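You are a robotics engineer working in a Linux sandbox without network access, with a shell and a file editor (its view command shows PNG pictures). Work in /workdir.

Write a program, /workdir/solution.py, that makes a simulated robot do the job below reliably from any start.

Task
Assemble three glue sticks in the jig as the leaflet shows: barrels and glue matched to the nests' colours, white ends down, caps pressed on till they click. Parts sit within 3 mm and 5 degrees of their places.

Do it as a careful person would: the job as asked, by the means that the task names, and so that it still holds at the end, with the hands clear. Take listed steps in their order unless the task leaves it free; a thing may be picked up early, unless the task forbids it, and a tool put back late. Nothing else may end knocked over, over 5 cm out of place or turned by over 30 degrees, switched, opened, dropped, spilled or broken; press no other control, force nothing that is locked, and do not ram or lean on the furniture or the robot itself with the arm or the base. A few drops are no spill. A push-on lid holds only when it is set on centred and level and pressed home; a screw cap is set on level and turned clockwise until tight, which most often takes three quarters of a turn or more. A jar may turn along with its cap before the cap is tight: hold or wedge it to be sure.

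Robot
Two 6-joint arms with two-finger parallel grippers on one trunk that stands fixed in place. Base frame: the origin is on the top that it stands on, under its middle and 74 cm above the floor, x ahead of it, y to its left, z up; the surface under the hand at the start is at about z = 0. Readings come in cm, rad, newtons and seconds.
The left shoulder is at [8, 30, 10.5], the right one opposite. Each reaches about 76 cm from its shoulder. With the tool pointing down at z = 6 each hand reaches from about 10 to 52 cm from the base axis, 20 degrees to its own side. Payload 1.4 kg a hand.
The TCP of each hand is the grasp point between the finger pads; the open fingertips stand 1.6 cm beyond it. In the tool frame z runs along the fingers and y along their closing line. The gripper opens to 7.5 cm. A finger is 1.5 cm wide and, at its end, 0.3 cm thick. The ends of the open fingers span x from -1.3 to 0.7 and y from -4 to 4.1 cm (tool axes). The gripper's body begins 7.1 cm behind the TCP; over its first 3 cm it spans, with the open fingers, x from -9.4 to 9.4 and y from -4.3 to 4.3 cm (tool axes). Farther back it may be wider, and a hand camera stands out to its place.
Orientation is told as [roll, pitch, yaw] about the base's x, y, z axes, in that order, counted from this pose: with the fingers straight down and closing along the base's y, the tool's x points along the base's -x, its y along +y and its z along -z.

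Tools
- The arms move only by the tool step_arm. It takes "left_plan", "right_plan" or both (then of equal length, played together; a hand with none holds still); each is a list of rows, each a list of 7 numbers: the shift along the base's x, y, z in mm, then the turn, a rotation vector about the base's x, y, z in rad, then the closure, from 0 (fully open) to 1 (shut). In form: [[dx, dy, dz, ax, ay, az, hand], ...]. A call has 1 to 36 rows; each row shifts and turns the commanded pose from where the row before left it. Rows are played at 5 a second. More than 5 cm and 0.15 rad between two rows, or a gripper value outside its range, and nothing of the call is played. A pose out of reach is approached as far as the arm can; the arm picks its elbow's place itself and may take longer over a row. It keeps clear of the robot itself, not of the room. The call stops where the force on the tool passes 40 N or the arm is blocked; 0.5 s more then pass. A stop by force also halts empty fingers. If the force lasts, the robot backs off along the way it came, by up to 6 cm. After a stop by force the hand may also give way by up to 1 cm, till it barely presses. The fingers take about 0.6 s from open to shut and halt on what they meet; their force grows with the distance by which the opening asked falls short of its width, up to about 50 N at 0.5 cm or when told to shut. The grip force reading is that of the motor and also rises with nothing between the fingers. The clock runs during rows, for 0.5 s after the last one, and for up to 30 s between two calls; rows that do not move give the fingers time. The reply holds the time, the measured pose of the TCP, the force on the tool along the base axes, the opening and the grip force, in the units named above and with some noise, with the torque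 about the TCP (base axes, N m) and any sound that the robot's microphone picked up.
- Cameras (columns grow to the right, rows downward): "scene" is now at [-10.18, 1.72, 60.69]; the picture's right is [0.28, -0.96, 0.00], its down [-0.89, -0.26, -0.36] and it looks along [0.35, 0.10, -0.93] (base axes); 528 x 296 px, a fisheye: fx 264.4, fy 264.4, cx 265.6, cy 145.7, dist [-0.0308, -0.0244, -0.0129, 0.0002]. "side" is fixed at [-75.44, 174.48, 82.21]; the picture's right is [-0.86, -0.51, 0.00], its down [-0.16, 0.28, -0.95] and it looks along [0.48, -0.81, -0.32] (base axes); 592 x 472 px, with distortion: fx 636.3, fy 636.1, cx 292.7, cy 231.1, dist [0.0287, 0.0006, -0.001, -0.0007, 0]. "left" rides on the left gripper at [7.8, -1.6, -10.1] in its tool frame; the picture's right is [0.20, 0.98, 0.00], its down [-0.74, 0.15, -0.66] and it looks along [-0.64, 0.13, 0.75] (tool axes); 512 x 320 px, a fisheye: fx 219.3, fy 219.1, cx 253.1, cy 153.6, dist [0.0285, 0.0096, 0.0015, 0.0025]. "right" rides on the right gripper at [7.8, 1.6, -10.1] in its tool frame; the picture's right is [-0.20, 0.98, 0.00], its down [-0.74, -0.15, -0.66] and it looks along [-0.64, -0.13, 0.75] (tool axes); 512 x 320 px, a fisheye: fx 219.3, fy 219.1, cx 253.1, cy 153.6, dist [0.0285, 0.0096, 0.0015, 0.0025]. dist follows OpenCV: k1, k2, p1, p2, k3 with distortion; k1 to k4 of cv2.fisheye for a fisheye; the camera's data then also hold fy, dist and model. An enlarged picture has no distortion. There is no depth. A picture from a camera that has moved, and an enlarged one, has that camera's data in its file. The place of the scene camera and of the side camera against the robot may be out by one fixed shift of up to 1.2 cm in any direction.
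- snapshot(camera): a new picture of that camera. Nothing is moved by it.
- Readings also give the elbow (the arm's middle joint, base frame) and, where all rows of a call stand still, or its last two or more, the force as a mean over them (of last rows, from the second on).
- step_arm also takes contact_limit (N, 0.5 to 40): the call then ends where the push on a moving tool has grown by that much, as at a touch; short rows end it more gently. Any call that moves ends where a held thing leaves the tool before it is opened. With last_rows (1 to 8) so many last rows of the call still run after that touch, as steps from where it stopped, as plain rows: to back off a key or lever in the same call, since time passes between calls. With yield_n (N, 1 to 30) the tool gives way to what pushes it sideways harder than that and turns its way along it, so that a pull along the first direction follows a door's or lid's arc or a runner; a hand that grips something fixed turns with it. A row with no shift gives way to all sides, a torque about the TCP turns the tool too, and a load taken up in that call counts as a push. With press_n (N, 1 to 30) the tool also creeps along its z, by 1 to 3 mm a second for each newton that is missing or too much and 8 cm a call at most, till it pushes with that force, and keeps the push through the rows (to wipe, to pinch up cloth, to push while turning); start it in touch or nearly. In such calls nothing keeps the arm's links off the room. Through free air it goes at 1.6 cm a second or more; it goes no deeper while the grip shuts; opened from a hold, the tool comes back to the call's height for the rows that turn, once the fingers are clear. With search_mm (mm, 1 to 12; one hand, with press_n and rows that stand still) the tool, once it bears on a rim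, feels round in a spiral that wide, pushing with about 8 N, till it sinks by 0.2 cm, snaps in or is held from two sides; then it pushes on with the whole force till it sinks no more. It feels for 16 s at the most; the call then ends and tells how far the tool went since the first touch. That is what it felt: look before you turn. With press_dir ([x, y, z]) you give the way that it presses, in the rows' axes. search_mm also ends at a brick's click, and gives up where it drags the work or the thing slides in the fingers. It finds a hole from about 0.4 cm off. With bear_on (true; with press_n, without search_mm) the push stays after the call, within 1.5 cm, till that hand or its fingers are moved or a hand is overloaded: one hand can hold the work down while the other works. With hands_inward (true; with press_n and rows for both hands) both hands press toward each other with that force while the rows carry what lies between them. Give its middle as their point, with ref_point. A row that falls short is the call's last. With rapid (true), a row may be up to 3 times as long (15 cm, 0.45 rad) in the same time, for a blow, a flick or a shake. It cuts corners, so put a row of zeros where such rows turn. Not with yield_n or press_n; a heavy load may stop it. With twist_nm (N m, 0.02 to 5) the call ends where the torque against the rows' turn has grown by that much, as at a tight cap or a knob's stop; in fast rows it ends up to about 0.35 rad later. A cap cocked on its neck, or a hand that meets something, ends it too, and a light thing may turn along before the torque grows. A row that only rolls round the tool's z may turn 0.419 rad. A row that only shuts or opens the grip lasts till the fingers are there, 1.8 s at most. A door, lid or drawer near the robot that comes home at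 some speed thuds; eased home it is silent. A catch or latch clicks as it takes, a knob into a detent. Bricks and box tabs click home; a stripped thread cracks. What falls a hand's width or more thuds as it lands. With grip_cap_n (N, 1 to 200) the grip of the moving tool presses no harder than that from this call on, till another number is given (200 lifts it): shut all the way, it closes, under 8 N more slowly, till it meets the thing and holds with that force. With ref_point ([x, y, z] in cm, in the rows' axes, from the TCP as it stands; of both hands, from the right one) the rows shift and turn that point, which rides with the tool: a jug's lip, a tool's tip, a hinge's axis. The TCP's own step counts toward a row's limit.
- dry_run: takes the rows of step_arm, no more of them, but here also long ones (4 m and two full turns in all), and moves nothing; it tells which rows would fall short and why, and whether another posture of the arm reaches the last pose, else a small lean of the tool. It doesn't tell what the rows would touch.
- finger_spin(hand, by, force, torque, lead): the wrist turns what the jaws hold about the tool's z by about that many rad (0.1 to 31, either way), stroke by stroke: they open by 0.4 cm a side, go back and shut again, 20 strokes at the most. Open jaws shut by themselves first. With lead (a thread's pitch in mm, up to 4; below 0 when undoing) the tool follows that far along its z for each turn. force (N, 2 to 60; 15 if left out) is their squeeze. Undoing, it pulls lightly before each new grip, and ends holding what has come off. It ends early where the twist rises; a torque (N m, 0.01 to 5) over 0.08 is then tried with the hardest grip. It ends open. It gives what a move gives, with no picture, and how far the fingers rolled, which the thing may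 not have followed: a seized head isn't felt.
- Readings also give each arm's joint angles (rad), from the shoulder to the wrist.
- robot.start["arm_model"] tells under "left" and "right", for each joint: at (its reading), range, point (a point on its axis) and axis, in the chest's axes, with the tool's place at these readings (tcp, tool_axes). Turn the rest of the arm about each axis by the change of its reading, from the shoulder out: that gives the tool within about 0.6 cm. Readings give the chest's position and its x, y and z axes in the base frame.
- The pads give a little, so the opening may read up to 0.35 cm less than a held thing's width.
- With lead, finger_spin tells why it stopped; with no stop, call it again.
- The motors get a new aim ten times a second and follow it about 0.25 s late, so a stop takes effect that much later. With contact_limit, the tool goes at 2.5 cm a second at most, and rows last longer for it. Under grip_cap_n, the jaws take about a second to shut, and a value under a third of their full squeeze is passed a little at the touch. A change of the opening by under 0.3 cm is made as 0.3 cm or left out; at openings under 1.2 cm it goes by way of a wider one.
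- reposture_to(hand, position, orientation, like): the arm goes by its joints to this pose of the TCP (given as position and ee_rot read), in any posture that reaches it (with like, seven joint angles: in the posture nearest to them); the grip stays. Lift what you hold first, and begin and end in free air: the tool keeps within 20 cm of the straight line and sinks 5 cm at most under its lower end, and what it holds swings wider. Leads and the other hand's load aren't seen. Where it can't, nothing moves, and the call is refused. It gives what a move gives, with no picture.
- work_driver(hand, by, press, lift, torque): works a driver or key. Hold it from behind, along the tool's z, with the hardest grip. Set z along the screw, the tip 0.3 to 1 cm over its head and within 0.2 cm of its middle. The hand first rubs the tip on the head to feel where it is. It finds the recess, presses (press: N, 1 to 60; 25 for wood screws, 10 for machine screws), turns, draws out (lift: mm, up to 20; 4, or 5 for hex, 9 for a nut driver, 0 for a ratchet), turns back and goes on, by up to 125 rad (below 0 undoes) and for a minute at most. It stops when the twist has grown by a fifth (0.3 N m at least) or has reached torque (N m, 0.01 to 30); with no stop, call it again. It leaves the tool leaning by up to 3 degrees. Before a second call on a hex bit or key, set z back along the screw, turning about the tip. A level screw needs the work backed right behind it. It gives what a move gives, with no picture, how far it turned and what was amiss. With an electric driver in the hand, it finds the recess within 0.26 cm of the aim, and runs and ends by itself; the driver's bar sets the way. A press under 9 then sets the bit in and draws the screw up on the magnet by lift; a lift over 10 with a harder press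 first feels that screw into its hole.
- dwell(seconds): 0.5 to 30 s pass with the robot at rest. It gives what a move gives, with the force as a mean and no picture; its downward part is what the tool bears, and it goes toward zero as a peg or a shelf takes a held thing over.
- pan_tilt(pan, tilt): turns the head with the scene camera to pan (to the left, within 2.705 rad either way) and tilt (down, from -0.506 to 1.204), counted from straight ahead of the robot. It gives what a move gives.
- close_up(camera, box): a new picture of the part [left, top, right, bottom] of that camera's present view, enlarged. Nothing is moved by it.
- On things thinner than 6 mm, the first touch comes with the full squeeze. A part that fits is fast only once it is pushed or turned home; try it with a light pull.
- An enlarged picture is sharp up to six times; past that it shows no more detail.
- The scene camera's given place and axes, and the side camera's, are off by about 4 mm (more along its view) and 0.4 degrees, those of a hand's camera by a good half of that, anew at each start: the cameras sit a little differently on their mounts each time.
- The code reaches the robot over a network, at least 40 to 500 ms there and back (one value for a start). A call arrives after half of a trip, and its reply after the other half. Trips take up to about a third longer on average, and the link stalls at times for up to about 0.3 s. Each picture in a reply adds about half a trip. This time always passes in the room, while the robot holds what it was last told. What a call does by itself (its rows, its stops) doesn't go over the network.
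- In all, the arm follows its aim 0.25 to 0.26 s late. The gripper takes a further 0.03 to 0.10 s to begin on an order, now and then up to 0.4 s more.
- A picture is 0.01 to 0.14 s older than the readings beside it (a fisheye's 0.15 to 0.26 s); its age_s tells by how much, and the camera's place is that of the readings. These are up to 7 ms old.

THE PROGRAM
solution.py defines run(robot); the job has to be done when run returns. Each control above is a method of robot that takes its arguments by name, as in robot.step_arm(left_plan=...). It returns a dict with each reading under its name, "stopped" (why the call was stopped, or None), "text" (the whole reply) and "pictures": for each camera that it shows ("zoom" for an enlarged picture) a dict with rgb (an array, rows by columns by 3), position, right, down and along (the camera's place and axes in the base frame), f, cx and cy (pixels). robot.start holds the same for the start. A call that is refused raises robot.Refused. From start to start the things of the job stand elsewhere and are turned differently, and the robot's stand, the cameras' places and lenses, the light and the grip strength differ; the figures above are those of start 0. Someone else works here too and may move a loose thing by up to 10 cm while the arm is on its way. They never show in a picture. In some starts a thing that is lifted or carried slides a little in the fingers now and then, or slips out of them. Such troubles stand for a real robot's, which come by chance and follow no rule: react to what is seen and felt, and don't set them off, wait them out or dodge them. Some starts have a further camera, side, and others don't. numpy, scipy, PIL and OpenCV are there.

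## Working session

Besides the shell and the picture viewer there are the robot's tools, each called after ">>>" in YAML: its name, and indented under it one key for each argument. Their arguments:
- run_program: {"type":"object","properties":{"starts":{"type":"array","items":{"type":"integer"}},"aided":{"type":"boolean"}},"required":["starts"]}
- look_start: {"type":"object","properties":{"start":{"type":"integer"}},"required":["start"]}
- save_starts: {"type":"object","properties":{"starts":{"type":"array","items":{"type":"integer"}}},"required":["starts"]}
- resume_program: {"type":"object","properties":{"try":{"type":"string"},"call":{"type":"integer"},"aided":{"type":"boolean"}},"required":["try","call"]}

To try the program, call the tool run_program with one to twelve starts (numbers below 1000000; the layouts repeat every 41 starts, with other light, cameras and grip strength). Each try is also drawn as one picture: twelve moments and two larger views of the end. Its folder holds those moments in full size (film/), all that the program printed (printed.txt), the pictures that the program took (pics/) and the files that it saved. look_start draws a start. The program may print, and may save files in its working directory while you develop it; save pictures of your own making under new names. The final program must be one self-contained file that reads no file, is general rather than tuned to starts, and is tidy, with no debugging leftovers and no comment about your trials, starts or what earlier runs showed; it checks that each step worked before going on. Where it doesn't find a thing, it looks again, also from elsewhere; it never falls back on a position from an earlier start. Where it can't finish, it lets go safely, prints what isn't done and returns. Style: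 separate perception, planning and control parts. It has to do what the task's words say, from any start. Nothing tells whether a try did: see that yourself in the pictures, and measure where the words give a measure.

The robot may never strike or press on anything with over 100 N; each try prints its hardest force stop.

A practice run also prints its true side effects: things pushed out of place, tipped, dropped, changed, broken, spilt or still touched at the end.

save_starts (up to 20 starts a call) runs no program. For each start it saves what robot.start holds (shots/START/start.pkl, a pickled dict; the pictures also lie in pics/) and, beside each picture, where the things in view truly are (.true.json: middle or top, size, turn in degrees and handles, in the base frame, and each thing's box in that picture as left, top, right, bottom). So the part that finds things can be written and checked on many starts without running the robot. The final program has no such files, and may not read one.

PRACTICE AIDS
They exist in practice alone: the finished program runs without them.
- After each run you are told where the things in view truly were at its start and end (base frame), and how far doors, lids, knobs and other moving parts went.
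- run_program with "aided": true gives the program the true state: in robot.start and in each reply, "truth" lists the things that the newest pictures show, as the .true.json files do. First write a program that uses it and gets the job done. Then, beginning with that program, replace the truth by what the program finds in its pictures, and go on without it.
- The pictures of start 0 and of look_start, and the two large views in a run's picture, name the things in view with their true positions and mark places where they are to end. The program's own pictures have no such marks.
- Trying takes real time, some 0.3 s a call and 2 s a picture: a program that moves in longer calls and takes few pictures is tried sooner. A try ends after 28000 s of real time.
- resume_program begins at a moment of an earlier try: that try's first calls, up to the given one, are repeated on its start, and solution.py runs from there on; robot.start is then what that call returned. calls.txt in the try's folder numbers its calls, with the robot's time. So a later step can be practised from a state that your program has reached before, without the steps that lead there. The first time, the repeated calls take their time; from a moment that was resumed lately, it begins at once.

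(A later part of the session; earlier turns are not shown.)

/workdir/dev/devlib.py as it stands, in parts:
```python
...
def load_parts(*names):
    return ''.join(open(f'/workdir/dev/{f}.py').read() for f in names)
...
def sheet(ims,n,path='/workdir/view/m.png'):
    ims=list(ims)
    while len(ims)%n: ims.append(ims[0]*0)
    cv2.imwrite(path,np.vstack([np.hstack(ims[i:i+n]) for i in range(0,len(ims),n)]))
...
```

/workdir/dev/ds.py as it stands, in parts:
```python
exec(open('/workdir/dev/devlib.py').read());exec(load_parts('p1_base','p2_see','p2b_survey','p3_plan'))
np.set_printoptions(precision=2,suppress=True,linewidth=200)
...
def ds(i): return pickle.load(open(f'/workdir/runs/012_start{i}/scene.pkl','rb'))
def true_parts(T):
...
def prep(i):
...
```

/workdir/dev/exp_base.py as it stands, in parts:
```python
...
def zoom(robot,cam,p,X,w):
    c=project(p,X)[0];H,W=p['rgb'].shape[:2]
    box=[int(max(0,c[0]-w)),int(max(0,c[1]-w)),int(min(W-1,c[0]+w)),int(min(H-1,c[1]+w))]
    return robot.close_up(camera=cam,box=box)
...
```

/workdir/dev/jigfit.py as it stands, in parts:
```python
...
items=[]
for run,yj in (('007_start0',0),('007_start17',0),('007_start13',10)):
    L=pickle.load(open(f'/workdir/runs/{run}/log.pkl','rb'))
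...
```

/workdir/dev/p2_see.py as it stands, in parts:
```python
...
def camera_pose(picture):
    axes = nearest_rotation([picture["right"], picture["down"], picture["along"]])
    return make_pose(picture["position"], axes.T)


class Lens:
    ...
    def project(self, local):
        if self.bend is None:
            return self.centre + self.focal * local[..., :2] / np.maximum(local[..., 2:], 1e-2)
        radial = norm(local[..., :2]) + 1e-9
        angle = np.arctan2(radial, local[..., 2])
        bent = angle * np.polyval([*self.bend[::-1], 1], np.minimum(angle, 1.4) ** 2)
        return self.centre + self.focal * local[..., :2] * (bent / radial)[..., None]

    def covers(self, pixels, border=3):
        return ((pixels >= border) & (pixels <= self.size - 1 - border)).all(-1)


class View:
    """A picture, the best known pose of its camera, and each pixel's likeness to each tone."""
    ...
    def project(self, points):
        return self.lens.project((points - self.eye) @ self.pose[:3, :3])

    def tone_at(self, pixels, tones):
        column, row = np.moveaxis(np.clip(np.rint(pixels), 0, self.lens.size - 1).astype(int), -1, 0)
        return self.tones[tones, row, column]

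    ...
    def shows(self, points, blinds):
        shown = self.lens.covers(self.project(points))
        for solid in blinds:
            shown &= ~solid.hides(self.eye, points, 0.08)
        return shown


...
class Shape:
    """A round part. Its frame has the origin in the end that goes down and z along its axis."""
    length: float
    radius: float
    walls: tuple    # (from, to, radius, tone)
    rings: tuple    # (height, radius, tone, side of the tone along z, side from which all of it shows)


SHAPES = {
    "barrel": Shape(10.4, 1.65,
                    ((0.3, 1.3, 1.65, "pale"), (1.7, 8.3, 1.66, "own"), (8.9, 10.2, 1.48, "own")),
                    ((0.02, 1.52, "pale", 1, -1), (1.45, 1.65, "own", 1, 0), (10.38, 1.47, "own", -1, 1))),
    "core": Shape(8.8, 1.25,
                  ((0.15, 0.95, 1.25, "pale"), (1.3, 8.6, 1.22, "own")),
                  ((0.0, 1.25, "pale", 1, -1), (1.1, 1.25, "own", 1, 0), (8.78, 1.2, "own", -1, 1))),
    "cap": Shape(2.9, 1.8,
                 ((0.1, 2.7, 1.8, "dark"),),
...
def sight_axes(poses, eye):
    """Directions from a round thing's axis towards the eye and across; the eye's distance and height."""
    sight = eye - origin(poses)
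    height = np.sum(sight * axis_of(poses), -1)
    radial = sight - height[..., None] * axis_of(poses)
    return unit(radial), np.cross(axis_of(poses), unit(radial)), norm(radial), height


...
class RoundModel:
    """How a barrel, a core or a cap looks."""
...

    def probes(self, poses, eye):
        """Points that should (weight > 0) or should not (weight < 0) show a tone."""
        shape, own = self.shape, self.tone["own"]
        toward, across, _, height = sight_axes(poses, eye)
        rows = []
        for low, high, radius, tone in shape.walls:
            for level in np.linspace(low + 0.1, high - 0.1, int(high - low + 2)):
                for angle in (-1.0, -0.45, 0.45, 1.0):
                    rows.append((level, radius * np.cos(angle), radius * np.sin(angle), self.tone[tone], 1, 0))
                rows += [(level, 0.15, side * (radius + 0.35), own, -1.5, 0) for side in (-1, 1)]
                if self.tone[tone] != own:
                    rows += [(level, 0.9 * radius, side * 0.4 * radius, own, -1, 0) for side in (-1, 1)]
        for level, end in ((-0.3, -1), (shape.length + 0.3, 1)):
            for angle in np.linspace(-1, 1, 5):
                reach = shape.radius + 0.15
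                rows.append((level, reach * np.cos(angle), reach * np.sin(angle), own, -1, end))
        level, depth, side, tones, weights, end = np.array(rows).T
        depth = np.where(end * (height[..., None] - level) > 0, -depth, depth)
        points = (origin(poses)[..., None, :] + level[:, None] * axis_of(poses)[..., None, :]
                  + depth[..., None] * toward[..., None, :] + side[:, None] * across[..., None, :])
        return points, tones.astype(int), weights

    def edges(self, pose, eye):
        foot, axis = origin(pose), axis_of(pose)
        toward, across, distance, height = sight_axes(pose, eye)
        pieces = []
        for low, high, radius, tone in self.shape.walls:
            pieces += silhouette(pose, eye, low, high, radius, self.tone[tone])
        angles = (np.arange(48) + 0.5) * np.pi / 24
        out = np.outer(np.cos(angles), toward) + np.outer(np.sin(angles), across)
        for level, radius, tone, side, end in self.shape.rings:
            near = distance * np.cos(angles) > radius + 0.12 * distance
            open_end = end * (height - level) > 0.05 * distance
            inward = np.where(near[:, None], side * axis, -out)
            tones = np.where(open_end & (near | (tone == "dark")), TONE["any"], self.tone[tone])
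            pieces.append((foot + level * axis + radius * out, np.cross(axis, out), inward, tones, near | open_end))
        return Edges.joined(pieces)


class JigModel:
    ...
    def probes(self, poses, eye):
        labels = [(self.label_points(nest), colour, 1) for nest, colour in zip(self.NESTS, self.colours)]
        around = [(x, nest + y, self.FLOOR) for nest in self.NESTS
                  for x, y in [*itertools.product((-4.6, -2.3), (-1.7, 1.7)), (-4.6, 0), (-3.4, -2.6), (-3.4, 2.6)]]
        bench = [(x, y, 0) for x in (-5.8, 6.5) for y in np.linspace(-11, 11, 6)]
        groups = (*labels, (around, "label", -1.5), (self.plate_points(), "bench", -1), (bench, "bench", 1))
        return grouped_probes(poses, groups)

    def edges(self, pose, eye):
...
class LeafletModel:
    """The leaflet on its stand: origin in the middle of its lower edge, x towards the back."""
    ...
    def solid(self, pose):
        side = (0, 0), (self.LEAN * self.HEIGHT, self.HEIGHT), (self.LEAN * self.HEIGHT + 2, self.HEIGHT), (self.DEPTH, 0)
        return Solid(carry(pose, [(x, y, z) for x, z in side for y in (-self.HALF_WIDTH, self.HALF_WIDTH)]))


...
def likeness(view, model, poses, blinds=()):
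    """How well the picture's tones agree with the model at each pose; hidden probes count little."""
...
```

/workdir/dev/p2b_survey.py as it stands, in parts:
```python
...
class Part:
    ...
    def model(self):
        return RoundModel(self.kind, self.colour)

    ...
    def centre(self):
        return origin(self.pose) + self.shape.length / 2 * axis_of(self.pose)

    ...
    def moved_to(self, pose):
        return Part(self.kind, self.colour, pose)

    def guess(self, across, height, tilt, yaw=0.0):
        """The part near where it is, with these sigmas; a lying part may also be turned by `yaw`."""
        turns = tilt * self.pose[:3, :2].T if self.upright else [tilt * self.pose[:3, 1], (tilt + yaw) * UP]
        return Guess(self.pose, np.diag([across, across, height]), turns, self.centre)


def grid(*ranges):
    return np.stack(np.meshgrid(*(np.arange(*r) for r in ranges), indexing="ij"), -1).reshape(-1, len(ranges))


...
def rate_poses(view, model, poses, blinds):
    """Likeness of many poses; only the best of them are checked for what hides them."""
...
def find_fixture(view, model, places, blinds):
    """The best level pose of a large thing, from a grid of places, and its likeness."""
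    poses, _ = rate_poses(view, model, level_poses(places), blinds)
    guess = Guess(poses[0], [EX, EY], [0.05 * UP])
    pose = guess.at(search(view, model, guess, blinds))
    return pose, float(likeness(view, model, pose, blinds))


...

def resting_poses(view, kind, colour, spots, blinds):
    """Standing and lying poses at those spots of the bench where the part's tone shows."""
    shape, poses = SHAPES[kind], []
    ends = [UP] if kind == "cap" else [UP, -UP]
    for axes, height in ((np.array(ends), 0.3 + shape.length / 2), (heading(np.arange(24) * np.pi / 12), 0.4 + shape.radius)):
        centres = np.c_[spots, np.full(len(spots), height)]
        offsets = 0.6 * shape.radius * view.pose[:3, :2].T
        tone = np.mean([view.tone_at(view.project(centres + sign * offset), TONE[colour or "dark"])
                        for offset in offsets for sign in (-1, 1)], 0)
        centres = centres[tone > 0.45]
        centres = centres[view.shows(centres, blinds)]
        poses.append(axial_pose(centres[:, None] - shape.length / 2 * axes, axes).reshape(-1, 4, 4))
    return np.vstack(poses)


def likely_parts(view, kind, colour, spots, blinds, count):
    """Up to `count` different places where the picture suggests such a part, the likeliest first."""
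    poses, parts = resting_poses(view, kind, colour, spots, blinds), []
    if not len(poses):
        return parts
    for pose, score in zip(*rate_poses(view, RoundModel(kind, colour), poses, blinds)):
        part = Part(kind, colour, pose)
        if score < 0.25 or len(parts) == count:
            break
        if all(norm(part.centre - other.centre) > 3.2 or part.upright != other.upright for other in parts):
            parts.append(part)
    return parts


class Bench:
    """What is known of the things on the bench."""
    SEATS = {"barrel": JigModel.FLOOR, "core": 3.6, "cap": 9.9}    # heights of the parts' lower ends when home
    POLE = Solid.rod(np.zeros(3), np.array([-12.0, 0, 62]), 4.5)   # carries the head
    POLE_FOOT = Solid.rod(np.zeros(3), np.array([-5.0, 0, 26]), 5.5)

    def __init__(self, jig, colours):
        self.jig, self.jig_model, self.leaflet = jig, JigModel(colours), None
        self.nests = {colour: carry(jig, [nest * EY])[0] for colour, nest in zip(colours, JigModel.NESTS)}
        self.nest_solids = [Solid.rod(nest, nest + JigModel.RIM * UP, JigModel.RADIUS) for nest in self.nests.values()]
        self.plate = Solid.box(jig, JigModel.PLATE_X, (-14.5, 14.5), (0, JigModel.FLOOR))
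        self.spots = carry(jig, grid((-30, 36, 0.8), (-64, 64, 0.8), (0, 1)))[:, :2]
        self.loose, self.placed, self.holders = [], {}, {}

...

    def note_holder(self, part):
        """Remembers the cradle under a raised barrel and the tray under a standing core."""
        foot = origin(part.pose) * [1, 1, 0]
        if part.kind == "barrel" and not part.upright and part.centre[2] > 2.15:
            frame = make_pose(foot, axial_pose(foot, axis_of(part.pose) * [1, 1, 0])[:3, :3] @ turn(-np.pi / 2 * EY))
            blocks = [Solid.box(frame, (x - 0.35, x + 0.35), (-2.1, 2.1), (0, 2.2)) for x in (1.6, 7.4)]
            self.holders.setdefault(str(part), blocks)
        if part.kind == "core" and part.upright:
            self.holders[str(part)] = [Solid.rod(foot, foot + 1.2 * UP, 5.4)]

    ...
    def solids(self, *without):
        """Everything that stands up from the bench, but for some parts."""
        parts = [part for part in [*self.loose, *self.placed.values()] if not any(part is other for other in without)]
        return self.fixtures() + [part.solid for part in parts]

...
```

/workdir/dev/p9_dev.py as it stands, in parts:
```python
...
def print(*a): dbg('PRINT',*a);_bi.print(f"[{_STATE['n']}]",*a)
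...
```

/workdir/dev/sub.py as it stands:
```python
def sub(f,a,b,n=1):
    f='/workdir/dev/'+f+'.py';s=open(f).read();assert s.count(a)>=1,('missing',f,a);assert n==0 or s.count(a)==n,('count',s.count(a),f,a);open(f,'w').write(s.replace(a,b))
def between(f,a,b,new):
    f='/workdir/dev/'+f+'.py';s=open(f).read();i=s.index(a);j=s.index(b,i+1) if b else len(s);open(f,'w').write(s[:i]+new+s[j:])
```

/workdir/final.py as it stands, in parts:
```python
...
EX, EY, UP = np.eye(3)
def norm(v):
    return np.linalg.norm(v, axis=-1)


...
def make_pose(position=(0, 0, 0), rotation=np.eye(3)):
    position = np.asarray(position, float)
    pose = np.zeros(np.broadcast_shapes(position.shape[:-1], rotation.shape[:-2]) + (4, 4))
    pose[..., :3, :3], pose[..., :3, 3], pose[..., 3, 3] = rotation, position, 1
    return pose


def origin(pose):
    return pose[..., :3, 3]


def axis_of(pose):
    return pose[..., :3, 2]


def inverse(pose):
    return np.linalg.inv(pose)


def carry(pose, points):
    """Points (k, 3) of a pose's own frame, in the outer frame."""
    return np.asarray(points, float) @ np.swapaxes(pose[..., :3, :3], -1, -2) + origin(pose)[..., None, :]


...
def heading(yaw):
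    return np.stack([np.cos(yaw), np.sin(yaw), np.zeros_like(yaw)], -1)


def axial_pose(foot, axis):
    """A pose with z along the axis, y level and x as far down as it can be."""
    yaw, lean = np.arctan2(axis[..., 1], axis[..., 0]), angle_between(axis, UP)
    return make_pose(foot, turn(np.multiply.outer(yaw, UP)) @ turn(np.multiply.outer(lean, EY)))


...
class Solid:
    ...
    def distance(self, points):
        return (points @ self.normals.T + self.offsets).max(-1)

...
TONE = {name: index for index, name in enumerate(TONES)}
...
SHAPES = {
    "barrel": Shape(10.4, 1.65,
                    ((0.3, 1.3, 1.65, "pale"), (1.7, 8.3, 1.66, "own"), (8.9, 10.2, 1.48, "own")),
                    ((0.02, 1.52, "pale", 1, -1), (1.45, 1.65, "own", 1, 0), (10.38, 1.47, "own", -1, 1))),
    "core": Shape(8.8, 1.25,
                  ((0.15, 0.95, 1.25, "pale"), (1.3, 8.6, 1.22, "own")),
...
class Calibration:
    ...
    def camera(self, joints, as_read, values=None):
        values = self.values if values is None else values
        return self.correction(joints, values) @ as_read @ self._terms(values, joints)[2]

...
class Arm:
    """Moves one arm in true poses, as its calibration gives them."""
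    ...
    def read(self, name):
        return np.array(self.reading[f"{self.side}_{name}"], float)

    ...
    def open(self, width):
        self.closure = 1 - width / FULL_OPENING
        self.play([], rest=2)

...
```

```bash
cd /workdir; ls runs/007_start0 runs/008_start17 runs/009_start17 runs/010_start17; for r in 007_start0 008_start17 009_start17 010_start17; do ls runs/$r/pics | grep png | tr '\n' ' '; echo; done; cat > /tmp/a.py <<'E'
exec(open('/workdir/dev/ds.py').read())
fs=[f for r in ('007_start0','007_start13','008_start17','009_start17','010_start17') for f in sorted(glob.glob(f'/workdir/runs/{r}/pics/*zoom.png'))]
print(len(fs));ims=[]
for f in fs[:64]:
    im=cv2.resize(cv2.imread(f),(200,200),interpolation=cv2.INTER_AREA);cv2.putText(im,f.split('/')[-3][:3]+f.split('/')[-3][9:]+' '+os.path.basename(f)[:3],(2,14),0,0.5,(0,0,255),1);ims.append(im)
sheet(ims,8)
E
python3 /tmp/a.py
```

```text
runs/007_start0:
calls.txt
film
film.png
log.pkl
pics
printed.txt
solution.py

runs/008_start17:
calls.txt
film
film.png
log.pkl
out.txt
pics
printed.txt
solution.py

runs/009_start17:
calls.txt
film
film.png
log.pkl
out.txt
pics
printed.txt
solution.py

runs/010_start17:
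calls.txt
film
film.png
log.pkl
out.txt
pics
printed.txt
solution.py
000_left.png 000_right.png 000_scene.png 000_side.png 002_scene.png 003_zoom.png 007_left.png 008_zoom.png 010_left.png 011_zoom.png 014_left.png 015_zoom.png 017_left.png 018_zoom.png 021_left.png 022_zoom.png 024_left.png 025_zoom.png 028_left.png 029_zoom.png 031_left.png 032_zoom.png 035_left.png 036_zoom.png 038_left.png 039_zoom.png 042_zoom.png 044_zoom.png 047_zoom.png 050_zoom.png 055_right.png 056_zoom.png 059_right.png 060_zoom.png 062_right.png 063_zoom.png 065_right.png 067_zoom.png 069_right.png 070_zoom.png 073_right.png 074_zoom.png 076_right.png 077_zoom.png 080_right.png 081_zoom.png 083_right.png 084_zoom.png 087_right.png 088_zoom.png 
000_left.png 000_right.png 000_scene.png 000_side.png 002_scene.png 005_left.png 006_zoom.png 010_left.png 011_zoom.png 013_left.png 014_zoom.png 022_left.png 023_zoom.png 024_zoom.png 026_left.png 027_zoom.png 029_left.png 030_zoom.png 036_zoom.png 041_right.png 042_zoom.png 045_right.png 046_zoom.png 049_right.png 050_zoom.png 057_right.png 058_zoom.png 059_zoom.png 
000_left.png 000_right.png 000_scene.png 000_side.png 002_scene.png 005_left.png 006_zoom.png 010_left.png 011_zoom.png 013_left.png 014_zoom.png 022_left.png 023_zoom.png 024_zoom.png 027_left.png 028_zoom.png 030_left.png 031_zoom.png 036_zoom.png 041_right.png 042_zoom.png 045_right.png 046_zoom.png 049_right.png 050_zoom.png 057_right.png 058_zoom.png 059_zoom.png 060_right.png 061_zoom.png 063_right.png 064_zoom.png 066_right.png 068_zoom.png 070_right.png 071_zoom.png 073_right.png 074_zoom.png 077_right.png 078_zoom.png 080_zoom.png 084_right.png 085_zoom.png 088_right.png 089_zoom.png 092_right.png 093_zoom.png 099_right.png 100_zoom.png 102_right.png 103_zoom.png 105_right.png 106_zoom.png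 109_right.png 110_zoom.png 112_right.png 113_zoom.png 115_right.png 116_zoom.png 119_right.png 120_zoom.png 122_right.png 123_zoom.png 125_right.png 126_zoom.png 130_right.png 131_zoom.png 132_zoom.png 
000_left.png 000_right.png 000_scene.png 000_side.png 006_scene.png 007_zoom.png 
91
```

View /workdir/view/m.png

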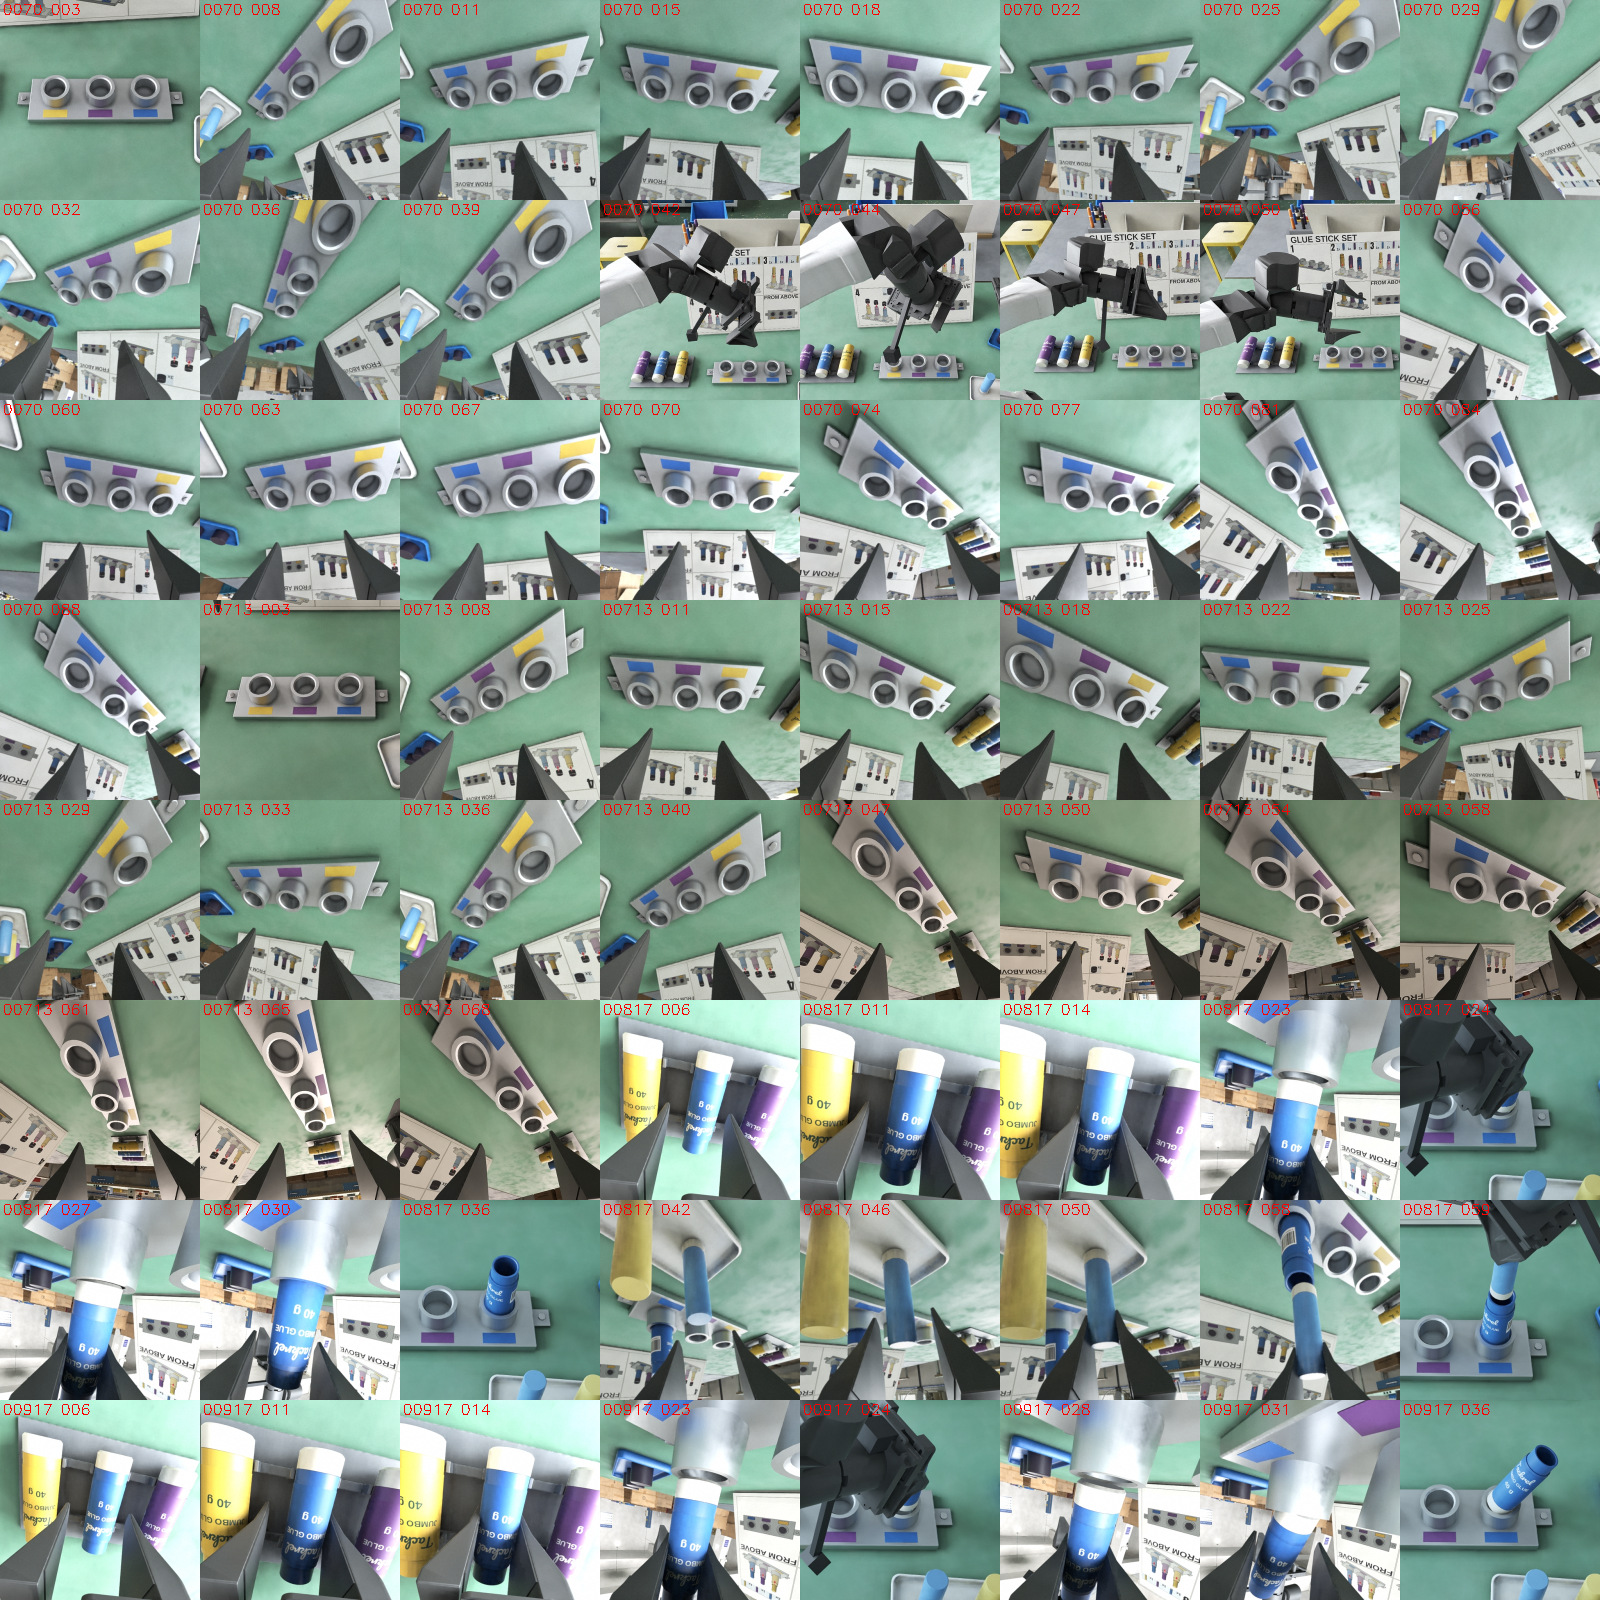

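```bash
cd /workdir; python3 - <<'E'
exec(open('dev/sub.py').read())
between('p2_see','''    def probes(self, poses, eye):
        """Points that should''','''    def edges(self, pose, eye):
        foot, axis''','''    def probes(self, poses, eye):
        """Points that should (weight > 0) or should not (weight < 0) show a tone."""
        shape, own = self.shape, self.tone["own"]
        toward, across, _, height = sight_axes(poses, eye)
        rows = []
        for low, high, radius, tone in shape.walls:
            for level in np.linspace(low + 0.1, high - 0.1, int(high - low + 2)):
                for angle in (-1.0, -0.45, 0.45, 1.0):
                    rows.append((level, radius * np.cos(angle), radius * np.sin(angle), self.tone[tone], 1, 0, 0))
                rows += [(level, 0.15, side * (radius + 0.35), own, -1.5, 0, 0) for side in (-1, 1)]
                if self.tone[tone] != own:
                    rows += [(level, 0.9 * radius, side * 0.4 * radius, own, -1, 0, 0) for side in (-1, 1)]
        for level, end, (*_, radius, tone) in ((0, -1, shape.walls[0]), (shape.length, 1, shape.walls[-1])):
            for x, y, _ in heading(np.linspace(-1.2, 1.2, 7)):
                rows.append((level + 0.2 * end, (radius + 0.3) * x, (radius + 0.3) * y, own, -1.5, end, 0))
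                rows.append((level - 0.15 * end, (radius - 0.2) * x, (radius - 0.2) * y, self.tone[tone], 1, end, 0))
        level, depth, side, tones, weights, end, _ = np.array(rows).T
        depth = np.where(end * (height[..., None] - level) > 0, -depth, depth)
        points = (origin(poses)[..., None, :] + level[:, None] * axis_of(poses)[..., None, :]
                  + depth[..., None] * toward[..., None, :] + side[:, None] * across[..., None, :])
        return points, tones.astype(int), weights

'''.replace(', 0, 0)',', 0)').replace('end, 0))','end))').replace('end, _ = np','end = np'))
between('p2b_survey','def resting_poses','class Bench','''def resting_poses(view, kind, colour, spots, blinds):
    """Standing and lying poses at those spots of the bench where the part's tone shows."""
    shape, poses = SHAPES[kind], []
    ends, yaws = ([UP], np.arange(12) * np.pi / 12) if kind == "cap" else ([UP, -UP], np.arange(24) * np.pi / 12)
    for axes, height in ((np.array(ends), 0.3 + shape.length / 2), (heading(yaws), shape.bed + shape.radius)):
        centres = np.c_[spots, np.full(len(spots), height)]
        offsets = 0.6 * shape.radius * view.pose[:3, :2].T
        tone = np.mean([view.tone_at(view.project(centres + sign * offset), TONE[colour or "dark"])
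                        for offset in offsets for sign in (-1, 1)], 0)
        centres = centres[tone > 0.45]
        centres = centres[view.shows(centres, blinds)]
        poses.append(axial_pose(centres[:, None] - shape.length / 2 * axes, axes).reshape(-1, 4, 4))
    return poses


def likely_parts(view, kind, colour, spots, blinds, count):
    """The likeliest few standing and lying parts of a kind, at different places, the best first."""
    rated = []
    for poses in filter(len, resting_poses(view, kind, colour, spots, blinds)):
        parts = []
        for pose, score in zip(*rate_poses(view, RoundModel(kind, colour), poses, blinds)):
            part = Part(kind, colour, pose)
            if score < 0.25 or len(parts) == count:
                break
            if all(norm(part.centre - other.centre) > 2.5 for _, other in parts):
                parts.append((score, part))
        rated += parts
    return [part for _, part in sorted(rated, key=lambda pair: -pair[0])]


class Survey:
    """One look at the bench with the head camera, and the close-ups that it takes."""
    CLEAR, ENOUGH = 1.15, 0.92    # merits of a sighting

    def __init__(self, camera, bench, robot_solids):
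        self.camera, self.bench, self.robot_solids = camera, bench, robot_solids
        self.whole, self.close_ups = camera.whole(), []

    def blinds(self, *without):
        return self.robot_solids + self.bench.solids(*without)

    def close_up(self, point):
        for view in self.close_ups:
            if view.lens.covers(view.project(point), 0.17 * view.lens.size[0]):
                return view
        self.close_ups.append(self.camera.close_up(self.whole.pose, [point], 13))
        return self.close_ups[-1]

    def contradicts(self, part):
        """Whether the place of a part is in view, but the part is not there."""
        points, _, weights = part.model.probes(part.pose, self.whole.eye)
        if self.whole.shows(points[weights > 0], self.blinds(part)).mean() < 0.4:
            return False
        nearby = make_pose(grid((-0.3, 0.4, 0.3), (-0.3, 0.4, 0.3), (0, 1))) @ part.pose
        return likeness(self.whole, part.model, nearby, self.blinds(part)).max() < 0.4

    def find(self, kind, colour):
        """The best sighting of such a part among what is not explained yet, as (merit, part)."""
        best, searched, blinds = (0, None), [], self.blinds()
        for rough in likely_parts(self.whole, kind, colour, self.bench.spots(0.8), blinds, 4):
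            view = self.close_up(rough.centre)
            if best[0] > self.CLEAR or view in searched:
                continue
            searched.append(view)
            for part in likely_parts(view, kind, colour, self.bench.spots(0.5), blinds, 2):
                height = 0.2 if part.upright else 0.8 * part.shape.bed
                seen = locate(view, part.model, part.guess(0.4, height, 0.012, 0.12), blinds)
                part = part.moved_to(seen.pose)
                merit = seen.merit - 0.15 * (part.upright == (kind == "barrel"))
                if seen.sure and merit > best[0] and self.bench.has_room_for(part):
                    best = merit, part
            if best[0] > self.CLEAR:
                break
        return best

    def update(self):
        """Strikes off the parts that are gone and looks for those that are missing, the clearest first."""
        bench = self.bench
        bench.loose = [part for part in bench.loose if not self.contradicts(part)]
        while bench.missing():
            doubtful, before = [], len(bench.loose)
            for kind, colour in bench.missing():
                merit, part = self.find(kind, colour)
                if merit > self.CLEAR:
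                    bench.add(part)
                elif merit > self.ENOUGH:
                    doubtful.append((merit, part))
            if len(bench.loose) == before:
                if not doubtful:
                    return
                bench.add(max(doubtful, key=lambda option: option[0])[1])


''')
sub('p2b_survey','''            if best[0] > self.CLEAR or view in searched:''','''            if view in searched:''')
sub('p2_see','''    radius: float
    walls: tuple ''','''    radius: float
    bed: float      # mean height of what it may lie on
    walls: tuple ''')
sub('p2_see','Shape(10.4, 1.65,','Shape(10.4, 1.65, 0.6,')
sub('p2_see','Shape(8.8, 1.25,','Shape(8.8, 1.25, 0.25,')
sub('p2_see','Shape(2.9, 1.8,','Shape(2.9, 1.8, 0.25,')
sub('p2b_survey','''        self.spots = carry(jig, grid((-30, 36, 0.8), (-64, 64, 0.8), (0, 1)))[:, :2]
''','')
sub('p2b_survey','''    def note_holder(self, part):
        """Remembers the cradle under a raised barrel and the tray under a standing core."""
''','''    def spots(self, step):
        return carry(self.jig, grid((-34, 36, step), (-64, 64, step), (0, 1)))[:, :2]

    def missing(self):
        """Kind and colour of each part that is neither in place nor known to be lying about."""
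        wanted = [(kind, None if kind == "cap" else colour) for kind in SHAPES for colour in self.nests
                  if (kind, colour) not in self.placed]
        for part in self.loose:
            wanted.remove((part.kind, part.colour))
        return wanted

    def has_room_for(self, part):
        points = carry(part.pose, np.outer(np.linspace(0.2, 0.8, 4) * part.shape.length, UP))
        return all(solid.distance(points).min() > 0.5 * part.shape.radius for solid in self.solids())

    def add(self, part):
        """Notes a loose part, with the cradle under a raised barrel and the tray under a standing core."""
        self.loose.append(part)
''')
E
cat > dev/t_survey.py <<'E'
exec(open('/workdir/dev/ds.py').read())
exec(load_parts('p4_ctrl'))
class R: pass
def robot_blinds(D):
    r=R();r.start=dict(D['start'],pictures=D['cams']);out=[Bench.POLE_FOOT]
    for s in('left','right'):
        a=Arm(r,s);a.reading=D['read'][s];out+=a.solids()
    return out
class Cam:
    def __init__(s,V,raw): s.V=V;s.raw=raw;s.n=0
    def whole(s): return s.V[0]
    def close_up(s,pose,pts,m):
        s.n+=1;p=np.array(pts[0]);z=[v for v in s.V[1:] if v.lens.covers(v.project(p),90)]
        if z: return min(z,key=lambda v:norm(v.project(p)-264))
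        # upsample the raw picture into a pinhole view
        v=s.V[0];f=1100.;loc=carry(inverse(v.pose),[p])[0];c=264-f*loc[:2]/loc[2];g=np.stack(np.meshgrid(np.arange(528),np.arange(528)),-1)
        px=v.lens.project(np.concatenate([(g-c)/f,np.ones((528,528,1))],-1));im=cv2.remap(np.asarray(s.raw['rgb']),px.astype('f4'),None,cv2.INTER_CUBIC)
        return View(dict(rgb=im,f=f,cx=c[0],cy=c[1]),v.pose,s.gains)
_loc=locate;LOG=[]
def locate(v,m,g,b=()):
    S=_loc(v,m,g,b);LOG.append((m,S));return S
for i in map(int,sys.argv[1:]):
    D=ds(i);P=prep(i);parts=true_parts(D['truth']);yj=[p for p in parts if str(p)=='blue barrel'][0].centre[1]-29
    off=origin(P['jig'])-[28,yj,0];bench=Bench(P['jig'],P['colours']);LOG.clear()
    V=[View(p,P['err']@camera_pose(p),P['gains']) for p in D['pics']];bl=robot_blinds(D);cam=Cam(V,D['pics'][0]);cam.gains=P['gains']
    lf,sc=find_fixture(V[0],LeafletModel(),grid((26, 58, 1.2), (-46, 46, 1.5), (-0.6, 0.65, 0.075)),bl+bench.nest_solids);bench.leaflet=lf
    t=time.time();sv=Survey(cam,bench,bl);sv.update();row=[]
    for p in bench.loose:
        d=min(norm(q.centre+off-p.centre) for q in parts if str(p)==str(q));S=[S for m,S in LOG if S.pose is p.pose][0]
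        nearby = make_pose(grid((-0.3, 0.4, 0.3), (-0.3, 0.4, 0.3), (0, 1))) @ p.pose
        row.append(f'{str(p)[0]}{p.kind[:2]}{"U" if p.upright else "L"} d{d:.1f} m{S.merit:.2f} r{likeness(V[0],p.model,nearby,sv.blinds(p)).max():.2f}')
    wrong=[]
    for m,S in LOG:
        c=origin(S.pose)+m.shape.length/2*axis_of(S.pose);up=abs(axis_of(S.pose)[2])>.9
        if S.sure and not any(q.shape is m.shape and norm(q.centre+off-c)<1.2 and q.upright==up for q in parts): wrong.append(f'{m.shape.length}{"U" if up else "L"}:{S.merit:.2f}')
    print(i,f'leaflet {sc:.2f} {time.time()-t:.0f}s zooms {cam.n} fits {len(LOG)} missing',bench.missing(),'wrong',*wrong);print('    ',' | '.join(row),flush=True)
E
(python3 dev/t_survey.py 0 1 2 3 4 5 > /tmp/o1 2>&1 &  python3 dev/t_survey.py 12 19 29 33 34 39 > /tmp/o2 2>&1; wait); cat /tmp/o1 /tmp/o2
```

```text
0 leaflet 0.91 46s zooms 4 fits 114 missing [] wrong 8.8L:0.99 8.8U:0.88 8.8L:0.84 2.9L:1.14 2.9L:1.12 2.9L:1.14 2.9L:1.12 2.9L:1.14 2.9L:1.12 2.9L:1.14 2.9L:1.12 2.9L:1.14 2.9L:1.12 2.9L:1.14 2.9L:1.12 2.9L:1.14 2.9L:1.11 2.9L:1.14 2.9L:1.11 2.9L:1.11
     ybaL d0.1 m1.39 r0.73 | pbaL d0.1 m1.23 r0.70 | bbaL d0.1 m1.31 r0.81 | ycoU d0.4 m1.27 r0.92 | pcoU d0.4 m1.28 r0.84 | bcoU d0.4 m1.35 r0.84 | ccaU d0.3 m1.12 r0.33 | ccaU d0.3 m1.09 r0.28 | ccaU d0.3 m1.08 r0.35
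1 leaflet 0.92 45s zooms 6 fits 96 missing [('core', 'yellow'), ('core', 'purple'), ('cap', None), ('cap', None), ('cap', None)] wrong 10.4L:1.04 8.8U:0.85 8.8L:1.27 8.8U:0.85
     ybaL d0.1 m1.18 r0.64 | pbaL d0.2 m1.31 r0.72 | bbaL d0.1 m1.36 r0.82 | bcoU d0.2 m1.24 r0.71
2 leaflet 0.91 26s zooms 5 fits 62 missing [] wrong 8.8L:0.96 2.9L:1.20 2.9L:1.10 2.9L:1.10 2.9L:1.13 2.9L:1.10 2.9L:1.10
     ybaL d0.2 m1.28 r0.84 | pbaL d0.2 m1.29 r0.75 | bbaL d0.2 m1.33 r0.85 | ycoU d0.3 m1.15 r0.63 | pcoU d0.3 m1.24 r0.80 | bcoU d0.4 m1.30 r0.84 | ccaU d0.2 m1.28 r0.58 | ccaU d0.3 m1.17 r0.36 | ccaU d0.2 m1.15 r0.55
3 leaflet 0.89 71s zooms 5 fits 172 missing [] wrong 8.8L:0.88 8.8U:0.85 2.9L:0.79 2.9L:1.05 2.9L:0.79 2.9L:1.05 2.9L:0.79 2.9L:1.05 2.9L:0.79 2.9L:1.05 2.9L:0.79 2.9L:1.05 2.9L:0.79 2.9L:1.05 2.9L:0.79 2.9L:0.93 2.9L:0.79 2.9L:0.93 2.9L:0.79 2.9L:0.93
     ybaL d0.1 m1.31 r0.71 | bbaL d0.2 m1.28 r0.87 | ycoU d0.1 m1.24 r0.74 | pcoU d0.2 m1.20 r0.78 | bcoU d0.2 m1.20 r0.83 | ccaU d0.2 m1.12 r0.32 | ccaU d0.2 m1.09 r0.27 | ccaU d0.2 m1.09 r0.35 | pbaL d0.3 m1.09 r0.70
4 leaflet 0.90 47s zooms 5 fits 106 missing [('cap', None), ('cap', None), ('cap', None)] wrong 8.8U:0.82 8.8L:0.83 8.8U:0.84 8.8L:1.13 8.8L:0.94 8.8L:1.05 8.8L:1.17
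     ybaL d0.2 m1.41 r0.64 | pbaL d0.0 m1.36 r0.73 | bbaL d0.2 m1.37 r0.79 | bcoU d0.3 m1.24 r0.80 | ycoU d0.2 m1.23 r0.68 | pcoU d0.2 m1.22 r0.65
5 leaflet 0.90 41s zooms 3 fits 104 missing [] wrong 2.9L:1.08 2.9L:1.13 2.9L:1.08 2.9L:1.13 2.9L:1.08 2.9L:1.13 2.9L:1.08 2.9L:1.13 2.9L:1.08 2.9L:1.13 2.9L:1.08 2.9L:1.13 2.9L:1.13 2.9L:1.01 2.9L:1.13 2.9L:1.01 2.9L:1.01
     ybaL d0.1 m1.40 r0.73 | pbaL d0.4 m1.17 r0.67 | bbaL d0.3 m1.28 r0.79 | ycoU d0.4 m1.15 r0.89 | pcoU d0.5 m1.29 r0.81 | bcoU d0.3 m1.26 r0.85 | ccaU d0.3 m1.13 r0.32 | ccaU d0.4 m1.12 r0.42 | ccaU d0.3 m1.10 r0.41
12 leaflet 0.90 47s zooms 5 fits 114 missing [] wrong 2.9L:1.04 2.9L:0.97 2.9L:1.04 2.9L:0.97 2.9L:1.04 2.9L:0.97 2.9L:1.04 2.9L:0.97 2.9L:1.04 2.9L:0.97 2.9L:1.04 2.9L:0.97 2.9L:0.97 2.9L:0.89 2.9L:0.97 2.9L:0.89 2.9L:0.89
     ybaL d0.0 m1.39 r0.65 | pbaL d0.1 m1.17 r0.70 | bbaL d0.2 m1.27 r0.87 | ycoU d0.3 m1.20 r0.80 | pcoU d0.3 m1.26 r0.76 | bcoU d0.3 m1.24 r0.83 | ccaU d0.3 m0.98 r0.32 | ccaU d0.2 m0.95 r0.28 | ccaU d0.1 m0.94 r0.23
19 leaflet 0.88 75s zooms 7 fits 187 missing [] wrong 2.9L:0.93 2.9L:0.93 2.9L:0.93 2.9L:0.93 2.9L:0.93 2.9L:0.93 2.9L:0.93 2.9L:0.93 2.9L:0.93 2.9L:0.93 2.9L:0.93 2.9L:0.93
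     ybaL d0.1 m1.38 r0.69 | bbaL d0.1 m1.28 r0.81 | ycoU d0.3 m1.21 r0.89 | pcoU d0.4 m1.19 r0.77 | bcoU d0.3 m1.26 r0.77 | pbaL d0.1 m1.15 r0.71 | ccaU d0.3 m1.07 r0.34 | ccaU d0.2 m1.05 r0.29 | ccaU d0.4 m1.01 r0.25
29 leaflet 0.91 43s zooms 6 fits 95 missing [('core', 'yellow'), ('core', 'purple')] wrong 8.8U:0.85 8.8L:1.19 2.9L:1.11 2.9L:1.11 2.9L:1.11 8.8U:0.85 2.9L:1.11 8.8U:0.85
     ybaL d0.3 m1.45 r0.75 | pbaL d0.2 m1.36 r0.76 | bbaL d0.3 m1.37 r0.77 | bcoU d0.1 m1.27 r0.80 | ccaU d0.3 m1.17 r0.34 | ccaU d0.4 m1.19 r0.37 | ccaU d0.3 m1.15 r0.40
33 leaflet 0.90 55s zooms 4 fits 159 missing [] wrong 2.9L:0.91 2.9L:0.92 2.9L:0.91 2.9L:0.92 2.9L:0.91 2.9L:0.92 2.9L:0.91 2.9L:0.92 2.9L:0.91 2.9L:0.92 2.9L:0.91 2.9L:0.92 2.9L:0.91 2.9L:0.92 2.9L:0.91 2.9L:0.92 2.9L:0.91 2.9L:0.92 2.9L:0.92 2.9L:0.92 2.9L:0.92
     ybaL d0.0 m1.40 r0.65 | bbaL d0.2 m1.27 r0.86 | ycoU d0.3 m1.22 r0.92 | pcoU d0.3 m1.18 r0.80 | bcoU d0.3 m1.23 r0.86 | pbaL d0.3 m1.14 r0.70 | ccaU d0.2 m1.10 r0.41 | ccaU d0.2 m1.09 r0.41 | ccaU d0.3 m0.99 r0.42
34 leaflet 0.87 54s zooms 6 fits 115 missing [('cap', None)] wrong 10.4L:0.90 8.8L:0.88 8.8U:0.81 8.8L:1.15 2.9L:1.00 2.9L:1.00 8.8L:1.24 8.8L:0.97 8.8L:1.26 8.8U:0.85 8.8L:1.26 8.8U:0.85
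     ybaL d0.4 m1.42 r0.67 | pbaL d0.3 m1.35 r0.72 | bbaL d0.4 m1.40 r0.72 | bcoU d0.3 m1.32 r0.73 | ccaU d0.3 m1.18 r0.34 | ccaU d0.3 m1.17 r0.33 | ycoU d0.3 m1.16 r0.48 | pcoL d5.2 m1.26 r0.71
39 leaflet 0.93 42s zooms 7 fits 98 missing [] wrong 8.8L:0.89 8.8L:1.10 8.8L:1.04 8.8L:1.09 8.8L:0.99 8.8L:1.21
     ybaL d0.3 m1.45 r0.68 | pbaL d0.3 m1.37 r0.76 | bbaL d0.4 m1.38 r0.79 | bcoU d0.5 m1.20 r0.80 | ccaU d0.3 m1.16 r0.44 | ccaU d0.3 m1.19 r0.54 | ycoU d0.3 m1.23 r0.75 | pcoU d0.3 m1.24 r0.65 | ccaU d0.4 m1.13 r0.30
```

```bash
cd /workdir; cat > /tmp/a.py <<'E'
exec(open('/workdir/dev/ds.py').read())
ims=[]
for i in (0,1,4,12,19,2):
    D=ds(i);P=prep(i);parts=true_parts(D['truth']);caps=[p for p in parts if p.kind=='cap'];pic=D['pics'][4]
    v=View(pic,P['err']@camera_pose(pic),P['gains']);c=v.project(caps[1].centre).astype(int);sl=np.s_[max(c[1]-100,0):c[1]+100,c[0]-130:c[0]+130]
    hsv=cv2.cvtColor(v.image*np.float32(P['gains'])/255,cv2.COLOR_RGB2HSV)
    g=lambda a:cv2.cvtColor(np.clip(a*255,0,255).astype(np.uint8),cv2.COLOR_GRAY2BGR)
    b=v.image*np.float32(P['gains'])/255
    for im in (np.clip(v.image[:,:,::-1]*1.8,0,255).astype(np.uint8),g(v.tones[TONE['dark']]),g(hsv[...,2]*2),g(hsv[...,1]),g(hsv[...,1]*hsv[...,2]*3),g((b[...,0]/(b[...,1]+1e-3)-0.3))):
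        ims.append(cv2.resize(im[sl],(260,200)))
sheet(ims,6)
E
python3 /tmp/a.py
```

```text
(no output)
```

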